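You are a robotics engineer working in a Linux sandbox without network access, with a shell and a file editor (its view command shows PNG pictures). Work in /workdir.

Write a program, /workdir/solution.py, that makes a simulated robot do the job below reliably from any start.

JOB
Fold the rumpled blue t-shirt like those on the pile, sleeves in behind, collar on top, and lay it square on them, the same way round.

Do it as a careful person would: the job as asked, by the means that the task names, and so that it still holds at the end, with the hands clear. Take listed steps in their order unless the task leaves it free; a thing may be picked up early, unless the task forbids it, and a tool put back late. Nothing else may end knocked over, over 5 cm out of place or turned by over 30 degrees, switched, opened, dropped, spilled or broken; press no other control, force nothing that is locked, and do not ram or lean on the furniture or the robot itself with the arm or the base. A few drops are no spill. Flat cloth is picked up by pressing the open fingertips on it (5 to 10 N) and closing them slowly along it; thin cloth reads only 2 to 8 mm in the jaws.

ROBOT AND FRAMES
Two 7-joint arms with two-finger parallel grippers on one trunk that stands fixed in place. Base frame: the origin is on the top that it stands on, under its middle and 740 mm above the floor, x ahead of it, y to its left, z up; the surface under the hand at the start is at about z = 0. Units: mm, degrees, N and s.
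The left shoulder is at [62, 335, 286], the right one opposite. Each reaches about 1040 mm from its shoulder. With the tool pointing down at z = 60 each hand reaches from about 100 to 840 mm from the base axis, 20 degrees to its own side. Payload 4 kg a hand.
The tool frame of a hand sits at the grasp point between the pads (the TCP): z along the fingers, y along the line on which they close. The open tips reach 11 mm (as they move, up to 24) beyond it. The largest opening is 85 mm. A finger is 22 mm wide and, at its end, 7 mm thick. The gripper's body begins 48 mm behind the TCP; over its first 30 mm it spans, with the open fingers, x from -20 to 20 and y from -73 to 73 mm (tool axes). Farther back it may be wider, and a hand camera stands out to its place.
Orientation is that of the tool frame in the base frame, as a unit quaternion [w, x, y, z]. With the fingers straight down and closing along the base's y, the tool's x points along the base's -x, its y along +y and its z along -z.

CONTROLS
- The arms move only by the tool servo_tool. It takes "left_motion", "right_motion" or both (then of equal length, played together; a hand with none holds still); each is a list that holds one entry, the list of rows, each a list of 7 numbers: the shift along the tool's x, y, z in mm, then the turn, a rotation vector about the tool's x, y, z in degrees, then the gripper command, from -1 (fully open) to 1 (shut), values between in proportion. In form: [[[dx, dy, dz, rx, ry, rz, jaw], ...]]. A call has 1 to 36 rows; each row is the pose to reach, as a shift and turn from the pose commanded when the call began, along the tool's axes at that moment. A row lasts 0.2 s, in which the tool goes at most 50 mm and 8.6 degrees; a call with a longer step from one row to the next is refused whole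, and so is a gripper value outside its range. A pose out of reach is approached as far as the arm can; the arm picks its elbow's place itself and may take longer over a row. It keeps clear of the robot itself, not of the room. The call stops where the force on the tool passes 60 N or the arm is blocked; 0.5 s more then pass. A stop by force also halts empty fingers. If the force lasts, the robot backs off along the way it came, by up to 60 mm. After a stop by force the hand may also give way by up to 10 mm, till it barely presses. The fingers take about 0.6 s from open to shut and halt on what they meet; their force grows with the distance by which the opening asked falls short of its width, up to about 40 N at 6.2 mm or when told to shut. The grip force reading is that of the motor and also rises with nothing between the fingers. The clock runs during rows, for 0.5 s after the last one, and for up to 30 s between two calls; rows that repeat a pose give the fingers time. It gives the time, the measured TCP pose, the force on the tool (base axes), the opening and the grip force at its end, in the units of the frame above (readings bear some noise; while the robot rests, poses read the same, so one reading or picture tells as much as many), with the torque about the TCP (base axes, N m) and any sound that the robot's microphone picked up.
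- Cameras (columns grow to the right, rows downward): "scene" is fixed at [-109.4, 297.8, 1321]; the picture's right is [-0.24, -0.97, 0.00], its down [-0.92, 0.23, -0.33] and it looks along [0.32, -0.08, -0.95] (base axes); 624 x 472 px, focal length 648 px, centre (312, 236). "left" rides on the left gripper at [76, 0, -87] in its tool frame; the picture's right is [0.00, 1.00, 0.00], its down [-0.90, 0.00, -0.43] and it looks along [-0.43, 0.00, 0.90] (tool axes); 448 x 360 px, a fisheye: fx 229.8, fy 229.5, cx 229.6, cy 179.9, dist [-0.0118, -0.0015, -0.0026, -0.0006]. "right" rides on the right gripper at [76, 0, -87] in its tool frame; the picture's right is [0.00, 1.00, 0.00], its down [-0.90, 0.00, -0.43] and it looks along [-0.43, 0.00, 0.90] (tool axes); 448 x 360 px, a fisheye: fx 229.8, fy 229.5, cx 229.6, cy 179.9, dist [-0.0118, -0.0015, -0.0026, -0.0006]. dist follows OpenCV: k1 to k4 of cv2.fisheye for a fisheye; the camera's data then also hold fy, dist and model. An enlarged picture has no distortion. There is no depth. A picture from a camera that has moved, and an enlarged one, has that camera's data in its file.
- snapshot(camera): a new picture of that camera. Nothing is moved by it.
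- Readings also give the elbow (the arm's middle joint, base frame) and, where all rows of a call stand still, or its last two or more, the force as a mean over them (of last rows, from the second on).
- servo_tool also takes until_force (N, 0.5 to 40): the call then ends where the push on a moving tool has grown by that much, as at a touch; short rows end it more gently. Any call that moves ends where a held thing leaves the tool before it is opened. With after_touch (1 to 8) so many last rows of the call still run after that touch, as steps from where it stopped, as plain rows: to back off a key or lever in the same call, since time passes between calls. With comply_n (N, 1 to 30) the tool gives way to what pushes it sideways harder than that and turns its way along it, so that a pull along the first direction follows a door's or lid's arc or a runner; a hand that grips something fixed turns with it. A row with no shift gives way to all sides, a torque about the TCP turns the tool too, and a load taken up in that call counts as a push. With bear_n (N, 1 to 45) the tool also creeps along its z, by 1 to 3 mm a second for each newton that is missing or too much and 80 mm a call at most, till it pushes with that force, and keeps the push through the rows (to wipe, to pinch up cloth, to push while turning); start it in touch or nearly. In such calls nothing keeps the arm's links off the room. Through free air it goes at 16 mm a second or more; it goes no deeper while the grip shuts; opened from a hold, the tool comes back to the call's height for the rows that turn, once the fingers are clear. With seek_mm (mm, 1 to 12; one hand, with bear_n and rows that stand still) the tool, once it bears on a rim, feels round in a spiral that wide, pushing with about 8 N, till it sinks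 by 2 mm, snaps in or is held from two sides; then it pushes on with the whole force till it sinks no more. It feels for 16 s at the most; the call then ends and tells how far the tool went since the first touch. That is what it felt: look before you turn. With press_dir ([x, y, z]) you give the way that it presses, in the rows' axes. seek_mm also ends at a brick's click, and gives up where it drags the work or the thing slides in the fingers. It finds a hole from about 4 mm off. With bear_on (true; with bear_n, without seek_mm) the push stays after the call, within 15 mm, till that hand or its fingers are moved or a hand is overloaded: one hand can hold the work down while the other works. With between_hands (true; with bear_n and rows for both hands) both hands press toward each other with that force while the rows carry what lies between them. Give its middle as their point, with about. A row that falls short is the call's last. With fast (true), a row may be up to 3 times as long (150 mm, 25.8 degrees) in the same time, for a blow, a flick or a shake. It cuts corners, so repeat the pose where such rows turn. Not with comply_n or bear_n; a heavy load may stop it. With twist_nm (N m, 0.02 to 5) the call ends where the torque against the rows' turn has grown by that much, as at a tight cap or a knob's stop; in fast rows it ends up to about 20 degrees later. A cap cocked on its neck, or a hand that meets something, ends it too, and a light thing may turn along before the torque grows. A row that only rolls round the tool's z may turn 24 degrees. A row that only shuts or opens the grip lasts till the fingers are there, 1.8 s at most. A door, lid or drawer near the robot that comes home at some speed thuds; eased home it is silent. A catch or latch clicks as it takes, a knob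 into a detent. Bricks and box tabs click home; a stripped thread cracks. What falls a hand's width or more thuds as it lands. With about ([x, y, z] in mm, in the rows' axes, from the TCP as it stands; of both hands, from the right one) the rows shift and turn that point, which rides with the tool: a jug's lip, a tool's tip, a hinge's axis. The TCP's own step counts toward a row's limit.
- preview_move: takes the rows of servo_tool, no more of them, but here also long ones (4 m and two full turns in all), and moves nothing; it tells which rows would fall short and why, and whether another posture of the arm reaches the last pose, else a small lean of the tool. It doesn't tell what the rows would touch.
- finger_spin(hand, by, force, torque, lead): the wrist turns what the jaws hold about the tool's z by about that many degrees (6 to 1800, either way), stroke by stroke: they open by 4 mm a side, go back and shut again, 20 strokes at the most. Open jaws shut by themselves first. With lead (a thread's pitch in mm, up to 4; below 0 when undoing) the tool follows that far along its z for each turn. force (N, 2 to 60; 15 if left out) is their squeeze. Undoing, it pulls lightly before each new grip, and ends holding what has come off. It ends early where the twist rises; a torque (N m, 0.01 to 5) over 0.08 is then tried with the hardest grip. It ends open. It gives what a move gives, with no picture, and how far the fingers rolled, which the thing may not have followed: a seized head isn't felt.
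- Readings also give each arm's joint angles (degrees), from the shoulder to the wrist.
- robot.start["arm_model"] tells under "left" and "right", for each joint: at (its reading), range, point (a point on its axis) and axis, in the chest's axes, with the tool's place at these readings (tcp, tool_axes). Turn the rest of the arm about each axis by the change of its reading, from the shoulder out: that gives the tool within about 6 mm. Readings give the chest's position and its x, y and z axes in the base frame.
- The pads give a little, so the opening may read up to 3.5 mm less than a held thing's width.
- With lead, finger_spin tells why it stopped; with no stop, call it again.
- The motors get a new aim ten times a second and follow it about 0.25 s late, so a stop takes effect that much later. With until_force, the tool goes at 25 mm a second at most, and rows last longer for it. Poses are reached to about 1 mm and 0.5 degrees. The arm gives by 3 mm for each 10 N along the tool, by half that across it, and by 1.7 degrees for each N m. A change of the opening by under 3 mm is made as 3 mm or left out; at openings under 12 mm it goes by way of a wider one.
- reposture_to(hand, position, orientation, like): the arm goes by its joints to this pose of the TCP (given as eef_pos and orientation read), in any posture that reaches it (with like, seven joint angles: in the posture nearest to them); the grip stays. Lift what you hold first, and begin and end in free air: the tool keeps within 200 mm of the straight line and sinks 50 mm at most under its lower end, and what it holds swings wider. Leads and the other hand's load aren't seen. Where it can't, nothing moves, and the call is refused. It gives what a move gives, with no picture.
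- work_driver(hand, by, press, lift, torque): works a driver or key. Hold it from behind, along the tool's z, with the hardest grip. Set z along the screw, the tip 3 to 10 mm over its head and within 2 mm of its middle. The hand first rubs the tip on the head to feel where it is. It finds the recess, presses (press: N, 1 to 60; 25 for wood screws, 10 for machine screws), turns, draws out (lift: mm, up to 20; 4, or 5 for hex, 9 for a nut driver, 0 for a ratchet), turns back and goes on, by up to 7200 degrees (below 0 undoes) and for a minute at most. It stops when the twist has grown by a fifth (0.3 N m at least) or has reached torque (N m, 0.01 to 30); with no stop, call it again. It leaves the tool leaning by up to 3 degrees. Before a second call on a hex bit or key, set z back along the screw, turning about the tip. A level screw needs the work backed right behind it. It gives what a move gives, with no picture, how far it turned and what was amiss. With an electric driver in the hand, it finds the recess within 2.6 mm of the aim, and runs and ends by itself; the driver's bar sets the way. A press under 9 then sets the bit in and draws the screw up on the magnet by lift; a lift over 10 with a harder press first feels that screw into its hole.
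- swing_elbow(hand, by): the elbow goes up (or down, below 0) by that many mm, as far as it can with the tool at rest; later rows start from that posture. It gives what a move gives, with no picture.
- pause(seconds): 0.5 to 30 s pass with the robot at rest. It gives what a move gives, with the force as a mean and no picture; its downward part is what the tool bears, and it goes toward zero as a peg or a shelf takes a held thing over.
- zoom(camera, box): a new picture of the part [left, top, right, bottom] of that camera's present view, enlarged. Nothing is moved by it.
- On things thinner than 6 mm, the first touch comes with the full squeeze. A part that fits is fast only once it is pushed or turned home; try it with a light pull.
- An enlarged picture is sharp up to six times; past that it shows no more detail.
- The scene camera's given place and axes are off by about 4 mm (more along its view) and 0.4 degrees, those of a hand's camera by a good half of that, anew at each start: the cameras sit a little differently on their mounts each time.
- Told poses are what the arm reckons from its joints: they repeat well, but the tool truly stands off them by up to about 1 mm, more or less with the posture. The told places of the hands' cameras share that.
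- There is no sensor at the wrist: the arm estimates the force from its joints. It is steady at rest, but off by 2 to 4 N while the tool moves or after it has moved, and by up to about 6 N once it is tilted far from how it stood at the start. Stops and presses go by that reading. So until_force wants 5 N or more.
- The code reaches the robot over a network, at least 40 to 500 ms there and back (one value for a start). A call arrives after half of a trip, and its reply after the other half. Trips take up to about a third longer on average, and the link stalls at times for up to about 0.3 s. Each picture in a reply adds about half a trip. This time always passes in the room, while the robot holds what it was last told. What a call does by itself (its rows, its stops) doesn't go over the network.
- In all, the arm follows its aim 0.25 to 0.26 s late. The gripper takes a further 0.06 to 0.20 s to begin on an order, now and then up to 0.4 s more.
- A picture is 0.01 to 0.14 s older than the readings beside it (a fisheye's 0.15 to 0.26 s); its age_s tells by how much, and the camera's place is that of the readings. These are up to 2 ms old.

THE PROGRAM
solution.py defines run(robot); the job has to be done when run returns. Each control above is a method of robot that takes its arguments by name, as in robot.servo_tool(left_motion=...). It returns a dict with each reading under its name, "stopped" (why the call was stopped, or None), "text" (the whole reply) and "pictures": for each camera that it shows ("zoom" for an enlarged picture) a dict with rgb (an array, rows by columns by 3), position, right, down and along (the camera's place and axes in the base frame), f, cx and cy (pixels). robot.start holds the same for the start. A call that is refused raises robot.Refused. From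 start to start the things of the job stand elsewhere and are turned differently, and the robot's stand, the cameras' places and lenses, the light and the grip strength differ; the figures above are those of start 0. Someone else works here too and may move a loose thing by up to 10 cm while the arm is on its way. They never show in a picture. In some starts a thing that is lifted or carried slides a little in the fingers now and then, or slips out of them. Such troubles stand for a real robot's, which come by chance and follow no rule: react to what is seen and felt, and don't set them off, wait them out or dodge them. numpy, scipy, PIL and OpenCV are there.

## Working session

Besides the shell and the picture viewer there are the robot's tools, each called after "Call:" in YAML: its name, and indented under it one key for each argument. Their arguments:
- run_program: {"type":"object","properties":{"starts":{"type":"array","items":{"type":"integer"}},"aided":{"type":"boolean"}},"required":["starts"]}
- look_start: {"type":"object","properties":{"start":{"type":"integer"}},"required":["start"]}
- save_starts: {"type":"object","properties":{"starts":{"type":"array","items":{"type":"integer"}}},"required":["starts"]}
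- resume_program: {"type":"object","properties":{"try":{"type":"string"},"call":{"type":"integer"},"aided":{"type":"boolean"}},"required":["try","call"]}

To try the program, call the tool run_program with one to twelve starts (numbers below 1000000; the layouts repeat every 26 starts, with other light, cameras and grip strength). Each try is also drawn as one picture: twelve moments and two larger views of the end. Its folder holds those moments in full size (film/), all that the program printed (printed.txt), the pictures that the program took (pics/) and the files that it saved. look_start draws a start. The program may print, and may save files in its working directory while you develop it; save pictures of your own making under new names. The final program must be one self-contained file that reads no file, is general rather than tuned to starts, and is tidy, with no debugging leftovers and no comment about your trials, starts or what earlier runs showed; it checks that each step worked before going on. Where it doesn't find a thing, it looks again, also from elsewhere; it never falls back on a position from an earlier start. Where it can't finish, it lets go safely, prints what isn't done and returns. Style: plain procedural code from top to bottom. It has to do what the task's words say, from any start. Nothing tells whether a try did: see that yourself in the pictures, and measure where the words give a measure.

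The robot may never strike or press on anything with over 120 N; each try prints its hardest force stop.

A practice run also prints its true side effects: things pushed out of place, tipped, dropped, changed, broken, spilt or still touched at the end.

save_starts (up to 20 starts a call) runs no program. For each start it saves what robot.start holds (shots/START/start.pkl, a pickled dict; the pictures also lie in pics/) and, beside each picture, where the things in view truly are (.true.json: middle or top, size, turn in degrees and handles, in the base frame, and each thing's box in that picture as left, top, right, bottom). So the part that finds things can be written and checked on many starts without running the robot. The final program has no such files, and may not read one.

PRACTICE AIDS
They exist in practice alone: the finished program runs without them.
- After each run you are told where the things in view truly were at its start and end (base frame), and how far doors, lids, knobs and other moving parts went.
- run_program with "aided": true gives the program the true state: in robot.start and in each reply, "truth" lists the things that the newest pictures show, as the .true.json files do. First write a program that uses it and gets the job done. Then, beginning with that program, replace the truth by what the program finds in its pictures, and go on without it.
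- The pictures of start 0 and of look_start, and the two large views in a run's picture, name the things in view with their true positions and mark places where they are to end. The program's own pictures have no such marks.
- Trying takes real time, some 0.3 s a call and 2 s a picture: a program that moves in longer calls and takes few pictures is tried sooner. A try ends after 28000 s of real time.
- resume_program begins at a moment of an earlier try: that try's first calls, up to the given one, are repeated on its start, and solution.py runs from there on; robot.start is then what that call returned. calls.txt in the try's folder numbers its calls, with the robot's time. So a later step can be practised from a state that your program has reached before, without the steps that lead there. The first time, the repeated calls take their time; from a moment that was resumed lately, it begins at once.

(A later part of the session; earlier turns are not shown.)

```bash
cd /workdir; wc src/*; cat src/1_head.py src/2_move.py
```

```text
  124   631  4053 src/1_head.py
  338  2194 17339 src/2_move.py
  310  2318 17959 src/3_see.py
  157   915  7022 src/4_plan.py
  595  3985 32052 src/5_job.py
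    6    15   209 src/6_dev.py
 1530 10058 78634 total
"""Fold a rumpled t-shirt like those on the pile and lay it square on them.

The shirt is shaken out by taking its lowest point from hand to hand, and laid
down so that its shoulders show. Hung from the shoulders, it is laid down
doubled to the length of the pile. Hung from one side fold, it is laid on the
pile so that both sides and sleeves end behind. A look after each step decides
the next one.

Places on the table are complex numbers x + iy, in mm. A frame is a pair
(origin, unit direction). A shirt's frame has its origin between the two neck
points, and its direction points out of the collar.
"""
from itertools import product

import cv2
import numpy as np
from scipy import ndimage, stats
from scipy.spatial.transform import Rotation
import time, traceback  #dev

HANDS = ("left", "right")
OTHER = {"left": "right", "right": "left"}
OUTWARD = {"left": 1, "right": -1}

# Robot: links, fingertips past the TCP, and the camera mast that leans back between the arms.
SHOULDER_Z, UPPER_ARM, FOREARM, HAND, TIPS = 286, 421, 314, 334, 24
POST, POST_GAP = -50 + 0j, 92
MAST = np.r_[np.linspace([25, 0, 0], [-265, 0, 1100], 23), np.linspace([45, 0, 110], [-110, 0, 110], 4),
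             np.linspace([-52, 0, 852], [-160, 0, 852], 3), [[-85, 0, 785]]]
LOOK_Z = 400
OPEN, NARROW, SHUT = 85, 50, 0

# The neighbouring bench: its height over the table, and the distance that hands keep from it.
BENCH_Z, BENCH_GAP = 160, 65

# Garment: its pattern, and its size when folded.
SHIRT_LENGTH, SHIRT_HALF, SLEEVE_HALF = 660, 245, 349
NECK_HALF, NECK_DIP, SEAM_HALF, SEAM_DOWN, SLEEVE_DOWN = 73, 25, 204, 62, 189
SLEEVE_SHAPE = np.array([-80 + 225j, -189 + 349j, -298 + 254j, -278 + 231j])
HEM_SHAPE = np.array([-470 + 245j, -660 + 245j, -660 + 55j])
FOLD_LENGTH, FOLD_HALF, PILE_Z = 364, 142, 39
HEAP_AREA = 75000

# The bands of the print: from and to below the neck, half width, and how much redder and bluer than the cloth.
PRINT_BANDS = (157, 195, 102, 1, 0.6), (202, 208, 101, 0.8, 0), (217, 229, 89, 0.8, 0)
PRINT_DOWN = 185

# Laying: how far the hands travel, and how far from the middle they take the cloth.
SPREAD_RUN, FLAT_RUN, WIDE_GRIP = 480, 480, 222

# Where folds are aimed, from the neck and from the middle; they roll a little as they are laid.
WAIST_LINE, NEAR_LINE, FAR_LINE = 354, 149, 162

# No new shaking is begun after this many seconds.
TIME_LIMIT = 1200

# The plan view into which pictures are drawn.
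CELL, CORNER, CELLS = 2.5, -650 - 950j, 640
PLAN = CORNER + CELL * (np.arange(CELLS)[:, None] + 1j * np.arange(CELLS))

rig = {}
world = {}
V = {}  #dev


def log(*a):  #dev
    with open("log.txt", "a") as f: print(*a, file=f)  #dev


def ri(a):  #dev
    a = np.asarray(a)  #dev
    if np.iscomplexobj(a): a = np.stack([a.real, a.imag], -1)  #dev
    return str(np.round(a).astype(int).tolist()).replace(" ", "")  #dev


def fr(f):  #dev
    return f"{ri(f[0])}@{bearing(f[1]):.1f}"  #dev


def turn(degrees):
    return np.exp(1j * np.radians(degrees))


def bearing(vector):
    return np.degrees(np.angle(vector))


def near(angle, middle, period=360):
    """The equivalent of an angle that lies nearest to middle."""
    return middle + (angle - middle + period / 2) % period - period / 2


def over(value, limit=0):
    return np.maximum(value - limit, 0)


def place(frame, points):
    return frame[0] + frame[1] * points


def local(frame, points):
    return (points - frame[0]) / frame[1]


def along_line(corners, count=None):
    """Points on a line through corners, CELL apart."""
    run = np.cumsum(abs(np.diff(corners, prepend=corners[0])))
    return np.interp(np.arange(0, run[-1], CELL), run, corners)[:count]


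def mesh(along, across):
    return (np.asarray(along)[:, None] + 1j * np.asarray(across)).ravel()


def unit(vector):
    return vector / (abs(vector) + 1e-9)


def inside(box, points):
    """Depth of points in a rectangle, given as (centre frame, half length, half width)."""
    points = local(box[0], points)
    return np.minimum(box[1] - abs(points.real), box[2] - abs(points.imag))


# ------------------------------------------------------------------ moving
# A hand's state is [x, y, z of the shut fingertips, yaw, gap, lean x, lean y].

def aim(point=None, z=np.nan, yaw=np.nan, gap=np.nan, lean=None):
    """A goal for a hand; what is left out stays as it is."""
    point, lean = (complex(np.nan, np.nan) if v is None else v for v in (point, lean))
    return np.array([point.real, point.imag, z, yaw, gap, lean.real, lean.imag])


def leg(goals, step=45, rows=1, paired=False):
    """One stretch of a move: mm a row, least rows, and whether cloth joins the hands."""
    return goals, step, rows, paired


def both(**goal):
    return {hand: aim(**goal) for hand in HANDS}


def spots(states=None):
    return {hand: complex(*state[:2]) for hand, state in (states or rig["state"]).items()}


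def spot(hand):
    return spots()[hand]


def swing(points, goals):
    """How far the line between the hands turns when they go from points to goals."""
    return near(bearing(goals["left"] - goals["right"]), 90) - near(bearing(points["left"] - points["right"]), 90)


def heading(hand, point):
    """Bearing from the arm's base, with the seam of the angle toward the post."""
    return near(bearing(point - rig["base"][hand]), 80 * OUTWARD[hand])


def least_tilt(radius, z):
    """The smallest outward tilt of the tool with which the arm gets there in comfort."""
    tilt = np.radians(np.arange(-35, 95, 0.5))
    out = radius[:, None] - HAND * np.sin(tilt)
    up = z[:, None] + HAND * np.cos(tilt) - SHOULDER_Z
    span = np.hypot(out, up)
    elbow = np.arccos(np.clip((span ** 2 - UPPER_ARM ** 2 - FOREARM ** 2) / (2 * UPPER_ARM * FOREARM), -1, 1))
    shoulder = np.arctan2(out, up) - np.arctan2(FOREARM * np.sin(elbow), UPPER_ARM + FOREARM * np.cos(elbow))
    wrist = np.degrees(np.pi - tilt - shoulder - elbow)
    cost = over(span, 715) + over(270, span) + 5 * over(wrist, 104) + 1e-3 * abs(tilt)
    return np.degrees(tilt[np.argmin(cost, axis=1)])


def poses(hand, states):
    """TCP positions and orientations for rows of states."""
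    out = states[:, 0] + 1j * states[:, 1] - rig["base"][hand]
    lean = least_tilt(abs(out), states[:, 2]) * out / abs(out) + states[:, 5] + 1j * states[:, 6]
    level = np.zeros(len(states))
    rotation = (Rotation.from_rotvec(np.c_[lean.imag, -lean.real, level], degrees=True)
                * Rotation.from_rotvec(np.c_[level, level, states[:, 3]], degrees=True)
                * Rotation.from_rotvec([np.pi, 0, 0]))
    return states[:, :3] - rotation.apply([0, 0, TIPS]), rotation


def measured(hand):
    w, x, y, z = rig["reading"][hand + "_orientation"]
    return np.array(rig["reading"][hand + "_eef_pos"], float), Rotation.from_quat([x, y, z, w])


def resync(hand):
    """Take the hand's state from its reading."""
    position, rotation = rig["sent"][hand] = measured(hand)
    state = rig["state"][hand]
    state[:3] = position + rotation.apply([0, 0, TIPS])
    x, y, z = rotation.apply([0, 0, 1])
    lean = np.degrees(np.arccos(np.clip(-z, -1, 1))) * turn(bearing(complex(x, y)))
    upright = Rotation.from_rotvec([-lean.imag, lean.real, 0], degrees=True) * rotation
    state[3] = near(bearing(complex(*upright.apply([1, 0, 0])[:2])), state[3])
    out = spot(hand) - rig["base"][hand]
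    lean -= least_tilt(np.array([abs(out)]), state[2:3])[0] * out / abs(out)
    state[5:] = lean.real, lean.imag


def keep(reply):
    rig["reading"] = {**rig["reading"], **reply}
    r = rig["reading"]; rig["n"] = rig.get("n", 0) + 1  #dev
    log(" ", rig["n"], "t", r["t"], "real %.0f" % (time.time() - rig["t0"]), r.get("stopped") or "", *[f"{h[0]}{ri(r[h + '_eef_pos'])} f{ri(r[h + '_contact_force'])} o{r[h + '_opening']} J{ri(r[h + '_joint angles'])}" for h in HANDS])  #dev
    return reply


def between(start, end, paired):
    """States on the way, about 10 mm apart: round each arm's base, or round the middle of a pair."""
    shares = np.linspace(0, 1, 6 + int(max(np.linalg.norm(end[hand][:3] - start[hand][:3]) for hand in start) / 10))
    states = {hand: start[hand] + shares[:, None] * (end[hand] - start[hand]) for hand in start}
    for hand in start:
        if paired:
            centre_a, centre_b = sum(spots(start).values()) / 2, sum(spots(end).values()) / 2
            middle = 90 * OUTWARD[hand]
        else:
            centre_a = centre_b = rig["base"][hand]
            middle = 80 * OUTWARD[hand]
        a, b = spots(start)[hand] - centre_a, spots(end)[hand] - centre_b
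        by = near(bearing(b), middle) - near(bearing(a), middle)
        point = centre_a + shares * (centre_b - centre_a) + a * (1 + shares * (abs(b / a) - 1)) * turn(shares * by)
        states[hand][:, 0], states[hand][:, 1] = point.real, point.imag
    return states


def squeeze(points, others, distance):
    """For rows of points: the cost of coming within a distance of other points."""
    gaps = np.linalg.norm(points[:, :, None] - others, axis=-1).min(axis=(1, 2))
    return over(distance, gaps) ** 2 / 15


def posture(hand, states):
    """Points along an arm for rows of states, and the cost of each for the joints and for what stands fixed."""
    positions, rotations = poses(hand, states)
    base, axis = rig["base"][hand], rotations.apply([0, 0, 1])
    wrist = positions - (HAND - TIPS) * axis
    out = wrist[:, 0] + 1j * wrist[:, 1] - base
    aside = out / unit(states[:, 0] + 1j * states[:, 1] - base)
    line = np.copysign(abs(out), aside.real) + 1j * (wrist[:, 2] - SHOULDER_Z)
    span = abs(line)
    upper = UPPER_ARM * unit(line) * np.exp(1j * np.arccos(np.clip((span ** 2 + UPPER_ARM ** 2 - FOREARM ** 2) / (2 * span * UPPER_ARM), -1, 1)))
    elbow = base + upper.real * unit(out) * np.sign(aside.real)
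    elbow = np.c_[elbow.real, elbow.imag, SHOULDER_Z + upper.imag]
    fore = (wrist - elbow) / np.linalg.norm(wrist - elbow, axis=1, keepdims=True)
    points = np.stack([*np.linspace([[base.real, base.imag, SHOULDER_Z]], elbow, 5)[2:], *np.linspace(elbow, wrist, 5)[1:],
                       *np.linspace(wrist, positions - 85 * axis, 4)[1:]], axis=1)
    bend = np.degrees(np.arccos(np.clip((fore * axis).sum(1), -1, 1)))
    roll = rotations.inv().apply(fore) @ [1, 1j, 0]
    cost = 3 * (over(span, 724) + over(265, span)) + 6 * over(bend, 107) + 6 * abs(roll) * over(abs(bearing(roll)), 155)
    cost += over(130, abs(out)) * abs(unit(aside).imag) + 3 * over(100, points[:, -1, 2])
    points = np.concatenate([points, (positions + rotations.apply([55, 0, -87]))[:, None]], axis=1)
    columns = np.concatenate([np.linspace([foot.real, foot.imag, 0], [foot.real, foot.imag, SHOULDER_Z + 110 * (arm != hand)], 7)
                              for arm, foot in rig["base"].items()])
    by_bench = np.minimum(inside(world["bench"], points @ [1, 1j, 0]), BENCH_Z - points[..., 2]).max(1)
    return points, cost + squeeze(points, MAST, 100) + squeeze(points, columns, 120) + over(by_bench, -65) ** 2 / 5


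def steer(states):
    """Lean and turn a pair of hands, step by step, so that the arms keep clear. Tells the worst cost on the way."""
    (left, left_cost), (right, right_cost) = (posture(hand, states[hand]) for hand in HANDS)
    if (left_cost + right_cost + squeeze(left, right[:, None], 130)).max() < 2 and all(abs(way[0, 5:]).max() < 3 for way in states.values()):
        return 0
    nudges = np.zeros((75, 7))
    nudges[:, [3, 5, 6]] = np.stack(np.meshgrid([0, -5, 5], [0, -2, 2, -4, 4], [0, -2, 2, -4, 4]), -1).reshape(-1, 3)
    arms, changes, worst = {"left": left[0], "right": right[0]}, {hand: np.zeros_like(states[hand]) for hand in HANDS}, 0
    for i in range(1, len(left)):
        for hand in HANDS:
            change = changes[hand][i - 1] + nudges
            options = states[hand][i] + change
            points, cost = posture(hand, options)
            cost += squeeze(points, arms[OTHER[hand]], 130)
            best = np.argmin(cost + 0.3 * np.hypot(options[:, 5], options[:, 6]) + 0.5 * abs(change[:, 3]))
            changes[hand][i], arms[hand], worst = change[best], points[best], max(worst, cost[best])
    for hand in HANDS:
        states[hand][1:] += ndimage.gaussian_filter1d(changes[hand], 1.5, axis=0, mode="nearest")[1:]
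    return worst


def rows_of(now, legs):
    """The state of each hand in every row of legs that begin at now, and the worst cost of steering."""
    fast = max(one[1] for one in legs) > 48
    paths, worst = {hand: [] for hand in now}, 0
    for goals, step, rows, paired in legs:
        end = {hand: np.where(np.isnan(goals.get(hand, aim())), now[hand], goals.get(hand, aim())) for hand in now}
        for hand in HANDS * paired:
            end[hand][3] += swing(spots(now), spots(end)) * np.isnan(goals[hand][3])
        states = between(now, end, paired)
        worst = max(worst, steer(states) if paired else 0)
        need = 0
        for hand, way in states.items():
            positions, rotations = poses(hand, way)
            shift = np.maximum(np.linalg.norm(np.diff(way[:, :3], axis=0), axis=1) / step,
                               np.linalg.norm(np.diff(positions, axis=0), axis=1) / (130 if fast else 46))
            twist = np.degrees((rotations[:-1].inv() * rotations[1:]).magnitude()) / (14 if fast else 7)
            need = np.maximum(np.maximum(need, (rows - 1e-6) / len(shift)), np.maximum(shift, twist))
        total = np.r_[0, np.cumsum(need)]
        at_rows = np.linspace(0, total[-1], int(np.ceil(total[-1])) + 1)[1:]
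        for hand, way in states.items():
            paths[hand].extend(np.transpose([np.interp(at_rows, total, column) for column in way.T]))
        now = {hand: way[-1] for hand, way in states.items()}
    return {hand: np.array(path) for hand, path in paths.items()}, worst


def send(paths, options):
    """Play up to 36 states a hand. Tells why the call stopped, if it did."""
    motions, ends = {}, {}
    for hand, states in paths.items():
        positions, rotations = poses(hand, states)
        position, rotation = rig["sent"][hand]
        rows = np.c_[rotation.inv().apply(positions - position),
                     (rotation.inv() * rotations).as_rotvec(degrees=True),
                     np.clip(1 - 2 * states[:, 4] / OPEN, -1, 1)]
        motions[hand + "_motion"] = [rows.tolist()]
        ends[hand] = positions[-1], rotations[-1]
    try:
        stopped = keep(rig["robot"].servo_tool(**motions, **options))["stopped"]
    except rig["robot"].Refused as refusal:
        log("REFUSED", refusal)  #dev
        keep(rig["robot"].pause(seconds=0.5))
        stopped = str(refusal)
    for hand, (position, rotation) in ends.items():
        rig["state"][hand], rig["sent"][hand] = paths[hand][-1].copy(), (position, rotation)
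        true_position, true_rotation = measured(hand)
        miss = np.linalg.norm(true_position - position)
        if stopped or "bear_n" in options or miss > 4 or (true_rotation.inv() * rotation).magnitude() > 0.025:
            if "bear_n" not in options: log("   OFF", hand, ri(true_position - position), round(np.degrees((true_rotation.inv() * rotation).magnitude()), 1), [l[:200] for l in rig["reading"]["text"].split("\n") if "row" in l])  #dev
            resync(hand)
        if stopped:
            opening = rig["reading"][hand + "_opening"]
            rig["state"][hand][4] = SHUT if opening < 18 else opening
        if miss > 60 and not stopped and "bear_n" not in options:
            stopped = "the %s arm fell short" % hand
    return stopped


def move(*legs, **options):
    """Play legs one after another. A stop raises RuntimeError, unless a touch was asked for."""
    paths, worst = rows_of({hand: rig["state"][hand] for hand in HANDS if any(hand in one[0] for one in legs)}, legs)
    if worst > 5: log("   steered %.0f" % worst, [ri(p[np.argmax(np.hypot(*p[:, 5:].T)), 5:]) for p in paths.values()])  #dev
    if max(one[1] for one in legs) > 48:
        options["fast"] = True
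    for first in range(0, max(map(len, paths.values())), 36):
        stopped = send({hand: path[first:first + 36] for hand, path in paths.items()}, options)
        if stopped and "until_force" in options:
            return
        if stopped:
            raise RuntimeError(stopped)


def rest(hand, radius=340):
    """The goal at which an empty hand is out of the way."""
    return aim(rig["base"][hand] + radius * turn(30 * OUTWARD[hand]), LOOK_Z, 30 * OUTWARD[hand], OPEN, 0j)


def unwind(allowed):
    """Bring each arm whose elbow has swivelled more than allowed to rest by its joints, so that it has room to turn again."""
    for attempt, hand in product(range(3), HANDS):
        if abs(rig["reading"][hand + "_joint angles"][2]) < max(allowed, 30 * attempt):
            continue
        if rig["state"][hand][2] < 300:
            move(leg({hand: aim(z=LOOK_Z)}, 60))
        state = rest(hand, 400 + 50 * attempt)
        positions, rotations = poses(hand, state[None])
        x, y, z, w = rotations[0].as_quat().tolist()
        try:
            keep(rig["robot"].reposture_to(hand=hand, position=positions[0].tolist(), orientation=[w, x, y, z],
                                           like=[-OUTWARD[hand] * float(state[3]), 15, 0, 72, 0, 95, 0]))
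        except rig["robot"].Refused as refusal:
            log("REFUSED", refusal)  #dev
            continue
        rig["state"][hand] = state
        resync(hand)


def holds(hand):
    return rig["state"][hand][4] == SHUT and rig["reading"][hand + "_opening"] > 0.5


def check_hold(*hands):
    for hand in hands:
        if not holds(hand):
            raise RuntimeError("the %s hand has lost the shirt" % hand)


def wrist_turn(hand, point, closing, spin):
    """The yaw, from the arm's heading, at which a hand closes along a line and has room for a spin."""
    return near(bearing(1j * closing) - heading(hand, point), -np.clip(spin / 2, -75, 75), 180)


def spin_to(points, goals):
    """How far each wrist turns when a pair of hands goes from points to goals."""
    return {hand: swing(points, goals) - bearing(goals[hand] - base) + bearing(points[hand] - base) for hand, base in rig["base"].items()}


def pinch(points, closings, floor=0, goals=None, gap=NARROW, shifts=None):
    """Press open fingertips on the cloth at points, and shut them along closings.

    A pair of hands is turned so that it can go on to goals. Near the bench a hand leans away from it.
    """
    above = {}
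    for hand, point in points.items():
        yaw = heading(hand, point) + wrist_turn(hand, point, closings[hand], spin_to(points, goals)[hand] if goals else 0)
        lean = np.clip(0.45 * (inside(world["bench"], point) + 135), 0, 24) * (world["bench"][0][1] / turn(yaw)).real * turn(yaw)
        above[hand] = aim(point, 240, yaw, gap, lean)
    move(leg(above, 100), leg({hand: aim(z=floor + 55) for hand in points}, 70),
         leg({hand: aim(z=floor + 16) for hand in points}, 30), leg({hand: aim(z=floor + 3) for hand in points}, 10))
    shifts = shifts or {}
    try:
        move(leg({hand: aim() for hand in points}, rows=2),
             leg({hand: aim(spot(hand) + 0.6 * shifts.get(hand, 0), gap=20) for hand in points}, rows=3),
             leg({hand: aim(spot(hand) + shifts.get(hand, 0), gap=SHUT) for hand in points}), bear_n=7)
    except RuntimeError:
        move(leg({hand: aim(gap=SHUT) for hand in points}))
    check_hold(*points)


def pair_leg(points, z, step=45):
    """A leg for two hands that cloth joins; they stay above the pile."""
    lowest = {hand: (PILE_Z + 10) * (inside(pile_box(), points[hand]) > -25) for hand in HANDS}
    return leg({hand: aim(points[hand], max(z, lowest[hand])) for hand in HANDS}, step, paired=True)


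def spanned(points, span):
    """Two points, moved along their line till they are span apart."""
    middle = sum(points.values()) / 2
    return {hand: middle + unit(point - middle) * span / 2 for hand, point in points.items()}


def gates(points):
    """The places that a pair of hands passes on its way to points, if those are beside the robot or behind it."""
    middle, span = sum(points.values()) / 2, abs(points["left"] - points["right"])
    if abs(middle.imag) > 420:
        passes = [(440 - 380j, 45)] * int(middle.real < 330)
    else:
        passes = [(190 - 110j, 20), (-170 - 170j, -5)] * int(middle.real < 0)
    lines = [centre + span / 2 * turn(way) * np.array([1, -1]) for centre, way in passes]
    return [dict(zip(HANDS, line if middle.imag < 0 else line.conj()[::-1])) for line in lines]


def come_back():
    """Take the hands back through the gates that they have passed."""
    passed = [gate for gate in rig["gates"][::-1] if sum(gate.values()).real > sum(spots().values()).real - 200]
    if passed:
        z = max(rig["state"]["left"][2], 400)
        move(pair_leg(spots(), z - 100, 60), *[pair_leg(gate, z, 60) for gate in passed])
    rig["gates"] = []


def let_go(hands, gap=36):
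    """Open the hands and draw them out of the cloth."""
    move(leg({hand: aim(gap=gap) for hand in hands}, rows=2))
    draw_out(hands)


def draw_out(hands):
    tips = {hand: rig["state"][hand][:3] - rig["sent"][hand][1].apply([0, 0, 55]) for hand in hands}
    move(leg({hand: aim(complex(*tip[:2]), tip[2]) for hand, tip in tips.items()}, 25),
         leg({hand: aim(z=max(tip[2], 200)) for hand, tip in tips.items()}, 50, paired=len(hands) > 1))
```

```bash
cd /workdir; cat src/3_see.py
```

```text
# ------------------------------------------------------------------ seeing

def pixels(picture, points, z):
    """Where points at height z show in a hand camera's picture, and whether they do."""
    offset = np.stack([points.real, points.imag, np.full(points.shape, z)], -1) - picture["position"]
    flat = offset @ picture["right"] + 1j * (offset @ picture["down"])
    angle = np.arctan2(abs(flat), offset @ picture["along"])
    flat *= angle * np.polyval([*picture["dist"][::-1], 1], angle ** 2) / (abs(flat) + 1e-9)
    column, row = picture["cx"] + picture["f"] * flat.real, picture["cy"] + picture["fy"] * flat.imag
    height, width = picture["rgb"].shape[:2]
    fingers = (flat.imag > 0.34) | (abs(abs(flat.real) - 0.39) < 0.6 * flat.imag - 0.01) & (flat.imag > 0.1)
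    seen = (angle < 1.03) & (column > 1) & (column < width - 2) & (row > 1) & ~fingers
    return column.astype(np.float32), row.astype(np.float32), seen


def sample(image, points):
    index = (points - CORNER) / CELL
    return image[np.clip(np.rint(index.real), 0, CELLS - 1).astype(int), np.clip(np.rint(index.imag), 0, CELLS - 1).astype(int)]


def opened(mask, cells):
    disc = cv2.getStructuringElement(cv2.MORPH_ELLIPSE, (cells, cells))
    return cv2.morphologyEx(mask.astype(np.uint8), cv2.MORPH_OPEN, disc) > 0


def depth_in(mask):
    """Distance from a mask's outline, in mm, positive inside."""
    inside, outside = (cv2.distanceTransform(m.astype(np.uint8), cv2.DIST_L2, 5) for m in (mask, ~mask))
    return CELL * np.where(mask, inside - 0.5, 0.5 - outside)


def glaring(picture):
    return (picture["rgb"].min(2) > 245).mean() > 0.15


def plan_view(picture, z=5):
    """A picture seen from above at height z, in colours relative to the table's."""
    column, row, seen = pixels(picture, PLAN, z)
    rgb = cv2.remap(cv2.GaussianBlur(picture["rgb"], (0, 0), 0.6), column, row, cv2.INTER_LINEAR)
    on_table = world["on_table"] if "on_table" in world else abs(PLAN - 200) < 450
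    colours = rgb[seen & on_table]
    if len(colours) < 500:
        colours = rgb[seen]
    split = cv2.threshold(colours[:, 0].copy(), 0, 255, cv2.THRESH_OTSU)[0]
    colour = rgb.astype(np.float32) / np.median(colours[colours[:, 0] > split], axis=0).astype(np.float32)
    red, green, blue = colour.transpose(2, 0, 1)
    cloth = opened(seen & ((blue - red > 0.04) & (red > 0.6) if glaring(picture) else blue - 1.25 * red > 0.08), 3)
    labels, count = ndimage.label(seen & ~cloth)
    size, by_cloth, by_edge = (np.bincount(labels[where], minlength=count + 1)
                               for where in (seen, ndimage.binary_dilation(cloth), ndimage.binary_dilation(~seen)))
    filled = cloth | (labels > 0) & ((size * CELL ** 2 < 22000) & (by_cloth > 1.8 * by_edge))[labels]
    return {"seen": seen, "cloth": filled, "print": filled & (red > 0.65), "red": red, "blue": blue, "z": z, "eye": picture["position"],
            "tan": seen & (red > 1.2 * blue) & (red > 0.55),
            "table": seen & (green > 0.7) & (abs(blue - red) < 0.11 * green) & (abs(green - red) < 0.07 * green)}


def photo(hand):
    """A picture from a hand's camera, taken again if it is badly exposed."""
    for _ in range(2):
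        picture = rig["robot"].snapshot(camera=hand)["pictures"][hand]
        rig["n"] += 1; log(" ", rig["n"], "snap", hand)  #dev
        if hand == "scene": return  #dev
        rig["dazzled"][hand] = glaring(picture)
        if not glaring(picture) and np.percentile(picture["rgb"], 90) > 70:
            break
    return picture


def pile_box():
    return (place(world["pile"], -FOLD_LENGTH / 2), world["pile"][1]), FOLD_LENGTH / 2, FOLD_HALF


def patches(mask):
    """The middles of the two largest patches in a mask."""
    labels, count = ndimage.label(ndimage.binary_dilation(mask, iterations=12))
    return [PLAN[mask & (labels == 1 + i)].mean() for i in np.argsort(-np.bincount(labels[mask], minlength=count + 1)[1:])[:2]]


def find_table(views):
    """The rectangle round the robot's foot that holds the most table and the least else."""
    votes = sum(np.where(view["table"], 1.0, -1.0) * (view["seen"] & ~view["cloth"]) for view in views)
    votes = np.clip(votes, -1, 1) - 0.02
    steps = np.arange(-1100, 1101, 10.0)
    middle, best = len(steps) // 2, (-np.inf,)
    for way in turn(np.arange(0, 90, 1.5)):
        grid = sample(np.pad(votes[1:-1, 1:-1], 1, constant_values=-0.02), way * (steps[:, None] + 1j * steps))
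        spans = [slice(middle - 15, middle + 15)] * 2
        for axis in (0, 1) * 3:
            sums = np.cumsum(grid[:, spans[1]].sum(1) if axis == 0 else grid[spans[0]].sum(0))
            spans[axis] = slice(np.argmin(sums[:middle - 10]) + 1, middle + 10 + np.argmax(sums[middle + 10:]) + 1)
        best = max(best, (grid[spans[0], spans[1]].sum(), bearing(way), *[(steps[s][0], steps[s][-1]) for s in spans]))
    way, (x0, x1), (y0, y1) = turn(best[1]), best[2], best[3]
    halves = (x1 - x0) / 2 + 5, (y1 - y0) / 2 + 5
    return (way * complex(x0 + x1, y0 + y1) / 2, way * (1 if halves[0] > halves[1] else 1j)), max(halves), min(halves)


def find_bench(views):
    """The bench with the tan top that stands against a long edge of the table, as a box that points away from it."""
    votes = sum(np.where(view["tan"], 1, -1) * view["seen"] for view in views)
    (centre, way), length, half = world["table"]
    along, beyond = np.arange(-length - 200, length + 200, 10), half + np.arange(-60, 170, 10)
    bench, most = ((centre + 5000j * way, 1j * way), 400, 400), 6
    for frame in ((centre, way), (centre, -way)):
        band = np.sign(sample(votes, place(frame, along[:, None] + 1j * beyond)))
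        score = np.where((band[:, 10:] > 0).mean(1) > 0.15, 1, np.where(band[:, 10:].any(1), -1, 0.01))
        sums = np.r_[0, np.cumsum(score)]
        last = np.argmax(sums - np.minimum.accumulate(sums))
        first = np.argmin(sums[:last + 1])
        if sums[last] - sums[first] > most:
            share = (band[first:last] > 0).sum(0)
            edge, ends = beyond[np.argmax(share > share.max() / 2)] - 5, along[[first, last - 1]]
            bench = (place(frame, ends.mean() + 1j * (edge + 400)), 1j * frame[1]), 400, np.ptp(ends) / 2 + 100
            most = sums[last] - sums[first]
    return bench


def top_edge(across):
    """The shirt's outline along the neck, shoulders and sleeves."""
    slope = np.interp(abs(across), [NECK_HALF, SEAM_HALF, SLEEVE_HALF], [0, SEAM_DOWN, SLEEVE_DOWN])
    return 1j * across - slope - NECK_DIP * over(1 - (across / NECK_HALF) ** 2)


def find_pile(view, centre):
    """The frame of a folded shirt whose print lies near centre, or None."""
    printed = PLAN[opened(view["print"], 2) & (abs(PLAN - centre) < 190)]
    if len(printed) < 300:
        return None
    side, back = np.linspace(-125, 125, 21), np.linspace(-70, -320, 9)
    outline = np.r_[top_edge(side) - 6, back + 139j, 4 - FOLD_LENGTH + 1j * side[::-2], back[::-1] - 139j] + FOLD_LENGTH / 2
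    band, depth = mesh([-42, -48, -54], side[3:-3]), depth_in(view["cloth"])
    centre, way = printed.mean(), 1
    for size, angles in ((6, np.arange(0, 360, 4.0)), (2.5, np.arange(-4, 4.1)), (1, np.arange(-1.2, 1.3, 0.3))):
        steps = size * np.arange(-4, 5)
        frames = (centre + mesh(steps, steps))[:, None, None], (way * turn(angles))[:, None]
        at = place(frames, outline)
        miss = np.where(sample(view["seen"], at), np.minimum(abs(sample(depth, at)), 12), 6).mean(-1)
        way_round = (sample(view["red"], place(frames, band)) - sample(view["red"], place(frames, -band))).mean(-1)
        i, j = np.unravel_index(np.argmin(miss - 15 * np.minimum(way_round, 0.15)), miss.shape)
        centre, way = frames[0][i, 0, 0], frames[1][j, 0]
    log("pile", fr((centre, way)), "miss %.1f %.2f" % (miss[i, j], way_round[i, j]))  #dev
    return (centre + FOLD_LENGTH / 2 * way, way) if miss[i, j] < 6 and way_round[i, j] > 0.08 else None


def find_shirt(view):
    """Adds to a view the loose shirt's mask, and where the view can tell about it."""
    eye = complex(*view["eye"][:2])
    at_top = eye + (PLAN - eye) * (view["eye"][2] - PILE_Z) / (view["eye"][2] - view["z"])
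    hidden = np.maximum(inside(pile_box(), PLAN), inside(pile_box(), at_top)) > -13
    view["pile_moved"] = (view["table"] & ~view["cloth"] & (inside(pile_box(), at_top) > 15)).sum() * CELL ** 2 > 3000
    view["known"] = view["seen"] & ~hidden & (inside(world["table"], PLAN) > -15)
    labels, count = ndimage.label(opened(view["cloth"] & view["known"], 5))
    sizes = np.bincount(labels.ravel(), minlength=2)[1:]
    if sizes.max() * CELL ** 2 < 2500:
        view["shirt"] = np.zeros_like(hidden)
    else:
        view["shirt"] = ndimage.binary_dilation(labels == 1 + np.argmax(sizes), iterations=4) & view["cloth"] & view["known"]
    return view


def outline_of(mask):
    """The outline of a mask, counter-clockwise, with a point every CELL."""
    cells = max(cv2.findContours(mask.astype(np.uint8), cv2.RETR_EXTERNAL, cv2.CHAIN_APPROX_NONE)[0], key=len)[::-1, 0]
    points = CORNER + CELL * (ndimage.gaussian_filter1d(cells.astype(float), 1.2, axis=0, mode="wrap") @ [1j, 1])
    if (points.conj() * np.roll(points, -1)).imag.sum() < 0:
        points = points[::-1]
    return along_line(np.r_[points, points[0]])


def fit_shape(view, corners):
    """The mean miss and the frame with which a shape best follows the shirt's outline."""
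    outline, shape = outline_of(view["shirt"]), along_line(corners)
    runs = outline[(np.arange(len(outline))[:, None] + np.arange(len(shape))) % len(outline)]
    ways = unit(runs @ (shape - shape.mean()).conj())[:, None]
    origins = runs.mean(1, keepdims=True) - ways * shape.mean()
    miss = (abs(runs - place((origins, ways), shape)) + 12 * ~sample(depth_in(view["known"]) > 4, runs)).mean(1)
    i = np.argmin(miss)
    return miss[i], (origins[i, 0], ways[i, 0])


def find_ends(view):
    """The open ends of the shirt: sleeve tips with their side of the shirt, and a corner of the hem with side 0."""
    hem_miss, hem = fit_shape(view, HEM_SHAPE)
    sleeves = [(view["yoke"], side) for side in (1, -1) if view["yoke"]]
    for side, shape in ((1, SLEEVE_SHAPE), (-1, SLEEVE_SHAPE[::-1].conj())):
        miss, frame = fit_shape(view, shape)
        log("   sleeve", side, "%.1f hem %.1f" % (miss, hem_miss))  #dev
        if miss < min(4, hem_miss):
            sleeves.append((frame, side))
    ends = [(place(frame, top_edge(side * SLEEVE_HALF)), side if face_up(view, frame) else -side) for frame, side in sleeves]
    return ends + [(place(hem, HEM_SHAPE[1]), 0)] * int(hem_miss < 5.3 and not sleeves)


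def find_yoke(view):
    """The shirt's frame and the edges of its shoulders from the neck outward, if they lie open.

    The neck is a hollow between two corners of the outline, with a straight edge beyond each.
    """
    if view["shirt"].sum() * CELL ** 2 < HEAP_AREA:
        return None, None
    outline = outline_of(view["shirt"])
    first, count = (a.ravel()[:, None] for a in np.meshgrid(np.arange(len(outline)), np.arange(36, 69)))
    neck = outline[np.rint(first + count * np.linspace(0, 1, 15)).astype(int) % len(outline)]
    edges = outline[np.array([first - np.arange(110), first + count + np.arange(110)]) % len(outline)]
    chord = neck[:, -1:] - neck[:, :1]
    frame = (neck[:, :1] + neck[:, -1:]) / 2, chord / (abs(chord) + 1e-6) / 1j + 1e-9
    neck, bow = local(frame, neck), 1 - np.linspace(-1, 1, 15) ** 2
    dip = -neck.real @ bow / (bow @ bow)
    miss = 0.6 * abs(neck.real + dip[:, None] * bow).mean(1) + 0.2 * abs(dip - 18) + 0.035 * abs(abs(chord[:, 0]) - 2 * NECK_HALF)
    corner = bearing((np.roll(outline, -6) - outline) / (outline - np.roll(outline, 6) + 1e-6))
    smooth = []
    for side, edge, end in zip((-1, 1), local(frame, edges), (first, first + count)):
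        run = edge[:, 26] - edge[:, 0] + 1e-6
        miss += 0.4 * abs(((edge[:, :27] - edge[:, :1]) / run[:, None]).imag).mean(1) * abs(run) + 0.04 * abs(side * bearing(run) - 115)
        miss += 0.1 * over(38, corner[end[:, 0] % len(outline)])
        smooth.append((abs(corner[(end + side * np.arange(10, 110)) % len(outline)]) < 18).mean(1))
    miss += 8 * (1 - np.maximum(*smooth))
    clear = depth_in(view["known"]) > 4
    miss += 6 * (~sample(clear, np.c_[place(frame, neck), edges[0, :, :30], edges[1, :, :30]])).mean(1)
    printed = PLAN[opened(view["print"] & view["shirt"], 2)]
    if len(printed) > 150:
        miss += np.minimum(0.03 * abs(local(frame, printed.mean())[:, 0] + PRINT_DOWN), 4) - 1.5
    i = np.argmin(miss)
    frame = frame[0][i, 0], frame[1][i, 0]
    chest = place(frame, mesh(np.arange(-150, -50, 20), np.arange(-100, 101, 20)))
    filled = (sample(view["shirt"], chest) | ~sample(view["known"], chest)).mean()
    far = abs(first[:, 0] - first[i, 0]) > 30  #dev
    log("yoke", fr(frame), "miss %.1f next %.1f filled %.2f dip %.0f chord %.0f" % (miss[i], miss[far].min(), filled, dip[i], abs(chord[i, 0])), ri(local(frame, edges[:, i, 30])), len(printed) and ri(local(frame, printed.mean())))  #dev
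    return (frame, edges[:, i]) if miss[i] < 8.3 and dip[i] > 5 and abs(chord[i, 0]) > 110 and filled > 0.85 else (None, None)


def shoulders_clear(view):
    """Whether both shoulders run straight into their sleeves, with no fold of the body near enough to be pinched with them."""
    pattern = along_line(top_edge(np.arange(NECK_HALF, WIDE_GRIP + 1.0)))
    bend = abs(pattern - pattern[0]) - abs(view["edges"] - view["edges"][:, :1])[:, :len(pattern)]
    body = sample(view["shirt"] | ~view["known"], place(view["yoke"], mesh(np.arange(-175, -110, 5), [-200, 200])))
    log("   clear", np.round(bend.max(1), 1), body.mean())  #dev
    return bend.max() < 5 and body.all()


def print_pattern(down, across):
    def soft(depth):
        return np.clip(depth / 5 + 0.5, 0, 1)

    return sum(np.einsum("i,j,k", soft(np.minimum(down - top, bottom - down)), soft(half - abs(across)), colour)
               for top, bottom, half, *colour in PRINT_BANDS).astype(np.float32)


def find_print(view, mask):
    """The frame of the shirt within mask, if the print on its chest lies flat in view. A flap may hide its upper part."""
    around = ndimage.binary_dilation(mask, iterations=14) & view["cloth"]
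    printed = PLAN[opened(view["print"] & around, 2)]
    if len(printed) < 120:
        return None
    ink = np.dstack([np.where(around, view[colour], np.median(view[colour][around])) for colour in ("red", "blue")])
    for top, least in ((140, 0.78), (182, 0.7)):
        centre, way = complex(np.median(printed.real), np.median(printed.imag)), 1
        for step, reach, angles in ((3, 48, np.arange(0, 360, 3.0)), (1, 5, np.arange(-2.5, 2.6, 0.5))):
            pattern = print_pattern(np.arange(top, 246, step), np.arange(-120, 121, step))
            grid = (PRINT_DOWN - np.arange(top - reach, 246 + reach, step))[:, None] + 1j * np.arange(-120 - reach, 121 + reach, step)
            cells = [(place((centre, way * turn(angle)), grid) - CORNER) / CELL for angle in angles]
            scores = np.array([cv2.matchTemplate(cv2.remap(ink, np.float32(at.imag), np.float32(at.real), cv2.INTER_LINEAR),
                                                 pattern, cv2.TM_CCOEFF_NORMED) for at in cells])
            k, i, j = np.unravel_index(np.argmax(scores), scores.shape)
            way = way * turn(angles[k])
            centre += way * complex(reach - step * i, step * j - reach)
        log("print", fr((centre + PRINT_DOWN * way, way)), top, "%.2f" % scores.max())  #dev
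        if scores.max() > least:
            return centre + PRINT_DOWN * way, way
    return None


def face_up(view, frame):
    return sample(view["print"], place(frame, mesh(np.arange(-280, -120, 4), np.arange(-130, 131, 4)))).sum() > 25


def cross_fold(view, frame):
    """How far below the neck the cloth ends, and by how many degrees that edge is askew; None where it doesn't show."""
    down, across = np.arange(200, 520), np.arange(-190, 191, 10.0)
    columns = place(frame, 1j * across[:, None] - down)
    ends = np.argmin(np.c_[sample(view["shirt"], columns)[:, :-1], np.zeros(len(across), bool)], axis=1)
    shown = sample(view["known"], place(frame, 1j * across - down[ends] - 3)) & (ends > 0) | (down[ends] > FOLD_LENGTH + 40)
    log("ends", ri(np.where(shown, down[ends], 0)[::2]))  #dev
    if shown.sum() < 6:
        return None
    slope = stats.theilslopes(down[ends][shown], across[shown])[0] if np.ptp(across[shown]) > 150 else 0
    return np.median((down[ends] - slope * across)[shown]), np.degrees(slope)


def side_edges(view, frame, down):
    """How far the cloth reaches from the middle to either side, that far below the neck."""
    across = np.arange(SHIRT_HALF + 1.0)
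    lines = place(frame, np.arange(-30, 31, 10) - down + 1j * np.multiply.outer([1, -1], across)[..., None])
    cloth = (sample(view["shirt"] | ~view["known"], lines) | (inside(world["table"], lines) < 15)).all(-1)
    return np.cumprod(cloth, axis=1).sum(1)


def past_pile(view):
    """How far cloth reaches past the pile's edges at most, and how far it sticks out of its own straight sides."""
    (centre, way), length, half = pile_box()
    eye, farthest, most = complex(*view["eye"][:2]), 0, 0
    for outward, depth, width in ((1, length, half), (1j, half, length), (-1, length, half), (-1j, half, length)):
        edge = centre + depth * way * outward, way * outward
        lines = place(edge, np.arange(-60, 70) + 1j * np.arange(10 - width, width - 9, 5)[:, None])
        reach = np.cumprod(sample(view["cloth"], lines), axis=1).sum(1) - 60
        wall = over(local(edge, eye).real) * view["z"] / view["eye"][2]
        farthest = max(farthest, reach.max() - wall)
        most = max(most, 0 if outward == 1 else reach.max() - np.percentile(reach, 65))
        log("   past", outward, "wall %.0f" % wall, ri(reach[::3]))  #dev
    return farthest, most
```

```bash
cd /workdir; cat src/4_plan.py
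```

```text
# ------------------------------------------------------------------ choosing places
# Costs are in mm by which something is too near, too far or off the table.

def room(points):
    """Distance from the pile, the post's foot and the arms' bases."""
    posts = [abs(points - post) - 50 for post in (0, -80, *rig["base"].values())]
    return np.minimum.reduce([-inside(pile_box(), points), *posts])


def crowding(points, margin):
    return over(margin, room(points)) + over(margin, inside(world["table"], points))


def by_bench(points, margin=0):
    return 3 * over(inside(world["bench"], points), -BENCH_GAP - margin)


def hindrance(points, margin=0):
    """Cost of a hand that is low at points."""
    return by_bench(points, margin) + 3 * over(POST_GAP + margin, off_line(points, 0, -80))


def overhang(points, most):
    """Cost of cloth that reaches more than most past the table's edge, or touches the bench."""
    return over(-most, inside(world["table"], points)) + 2 * over(inside(world["bench"], points), -20)


def off_line(point, start, end):
    share = np.clip(((point - start) / (end - start + 1e-6)).real, 0, 1)
    return abs(start + share * (end - start) - point)


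def strain(hand, points, nearest=275, farthest=710):
    """Cost of reaching points; the default range is that of an upright tool on the table."""
    base = rig["base"][hand]
    radius = abs(points - base)
    return (over(nearest, radius) + over(radius, farthest) + 5 * over(OUTWARD[hand] * heading(hand, points), 175)
            + over(130, off_line(POST, base, points)) + over(190, off_line(rig["base"][OTHER[hand]], base, points)))


def clash(points):
    """Cost of two hands that stand in the way of each other's arms."""
    left, right, bases = points["left"], points["right"], rig["base"]
    gap = np.minimum(off_line(left, bases["right"], right), off_line(right, bases["left"], left))

    def side(point, start, end):
        return np.sign(((point - start) / (end - start + 1e-6)).imag)

    crossed = ((side(left, bases["right"], right) != side(bases["left"], bases["right"], right))
               & (side(right, bases["left"], left) != side(bases["right"], bases["left"], left)))
    gap = np.where(crossed, -gap, gap)
    return over(190, gap) + 3 * over(135, gap)


def pair_cost(points, nearest=160, farthest=820):
    return sum(strain(hand, points[hand], nearest, farthest) for hand in HANDS) + clash(points)


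def pinch_cost(points, closing, margin):
    """Cost of pinching with both hands, with a margin for errors; a tool may tilt about the line of closing but not along it."""
    total = pair_cost(points, 160 + margin, 840 - margin)
    for hand, point in points.items():
        out = point - rig["base"][hand]
        tilting = over(250 + margin, abs(out)) + over(abs(out), 730 - margin)
        total = total + (0.15 + abs((unit(out) / closing).real)) * tilting + crowding(point, 25 + margin) + hindrance(point, 5 + margin) / 2
    return total


def either_way(one, other, nearest, farthest):
    """Cost of taking two points, each with the hand that suits it."""
    return np.minimum(*(pair_cost(dict(zip(hands, (one, other))), nearest, farthest) for hands in (HANDS, HANDS[::-1])))


def covered(frame, start, end, half, margin, points):
    """Cost of points that are under a strip of cloth along a frame, or within margin of it."""
    strip = (place(frame, (start + end) / 2), frame[1]), (end - start) / 2, half
    return sum(over(inside(strip, point), -margin) for point in points)


def swept_cost(*strip):
    depth = covered(*strip, (0, *rig["base"].values()))
    return 2 * depth + 4 * over(depth, 35)


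def path_cost(frame, grips, high, low):
    """Cost of a pair of hands that passes offsets in a frame, first high and then low."""
    return (2 * sum(pair_cost(placed(frame, grips, offset)) for offset in (*high, *low))
            + 2 * sum(hindrance(point) + by_bench(point, 10) / 2 for offset in low for point in placed(frame, grips, offset).values()))


def pile_cost(*strip):
    return covered(*strip, place(world["pile"], np.r_[mesh([-33, -FOLD_LENGTH], [-FOLD_HALF, FOLD_HALF]), -FOLD_LENGTH / 2, 0]))


def any_closing(hand, point, wish):
    """The wished line of closing, or one on which both fingertips touch where the tool has to tilt."""
    out = point - rig["base"][hand]
    return wish / abs(wish) if abs(least_tilt(np.array([abs(out)]), np.zeros(1))[0]) < 3.5 else 1j * out / abs(out)


def apart(half, along=0):
    """Grips in a frame, to both sides of its axis."""
    return {hand: along + 1j * OUTWARD[hand] * half for hand in HANDS}


def placed(frame, points, offset=0):
    return {hand: place(frame, point + offset) for hand, point in points.items()}


def best_frame(cost):
    """The frame on the table with the least cost, and that cost."""
    origins = PLAN[::16, ::16][inside(world["table"], PLAN[::16, ::16]) > -40]
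    ways = turn(np.arange(0, 360, 10.0))
    for size in (10, 4, 0):
        frames = np.repeat(origins, len(ways)), np.tile(ways, len(origins))
        costs = cost(frames)
        origin, way = (part[np.argmin(costs)] for part in frames)
        steps = size * np.arange(-4, 5)
        origins, ways = origin + mesh(steps, steps), way * turn(steps / 4)
    return (origin, way), costs.min()


def look(points, z=5, hands=HANDS):
    """Take a picture of points with the empty hand that sees them best."""
    options = []
    for hand in hands:
        headings = OUTWARD[hand] * np.arange(-80, 171, 10.0)
        radius, out, swivel = (a.ravel() for a in np.meshgrid(np.arange(260, 601, 40.0), headings, np.arange(-90, 91, 30.0)))
        stand = rig["base"][hand] + radius * turn(out)
        eye = stand + 76 * turn(out + swivel)
        seen = (points - eye[:, None]) / turn(out + swivel)[:, None]
        height = LOOK_Z + 110 - z
        cost = (over(seen.real, 0.3 * height) + 0.3 * over(-0.6 * height, seen.real) + 0.7 * over(-0.8 * height, seen.real)
                + over(abs(seen.imag), height)).max(1) + 400 * rig["dazzled"][hand]
        cost += 0.2 * abs(eye - points.mean()) + 0.05 * abs(stand - spot(hand)) + 0.1 * abs(swivel)
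        cost += 5 * (over(120, off_line(POST, rig["base"][hand], stand)) + over(150, abs(eye - POST))) + over(abs(out), 100)
        if holds(OTHER[hand]):
            for busy in rig["busy"]:
                cost += 5 * (clash({hand: stand, OTHER[hand]: busy}) + over(250, np.minimum(abs(stand - busy), abs(eye - busy) + 30)))
        i = np.argmin(cost)
        options.append((cost[i], hand, aim(stand[i], LOOK_Z, out[i] + swivel[i], OPEN, 0j)))
    _, hand, goal = min(options, key=lambda option: option[0])
    return hand, goal


def view_of(points, z=5):
    """A plan view of points, with the other hand out of the way."""
    hand, goal = look(points, z)
    legs = leg({hand: goal, OTHER[hand]: rest(OTHER[hand])}, 100), leg({}, rows=1)
    try:
        move(*legs)
    except RuntimeError:
        unwind(0)
        move(*legs)
    return plan_view(photo(hand), z)
```

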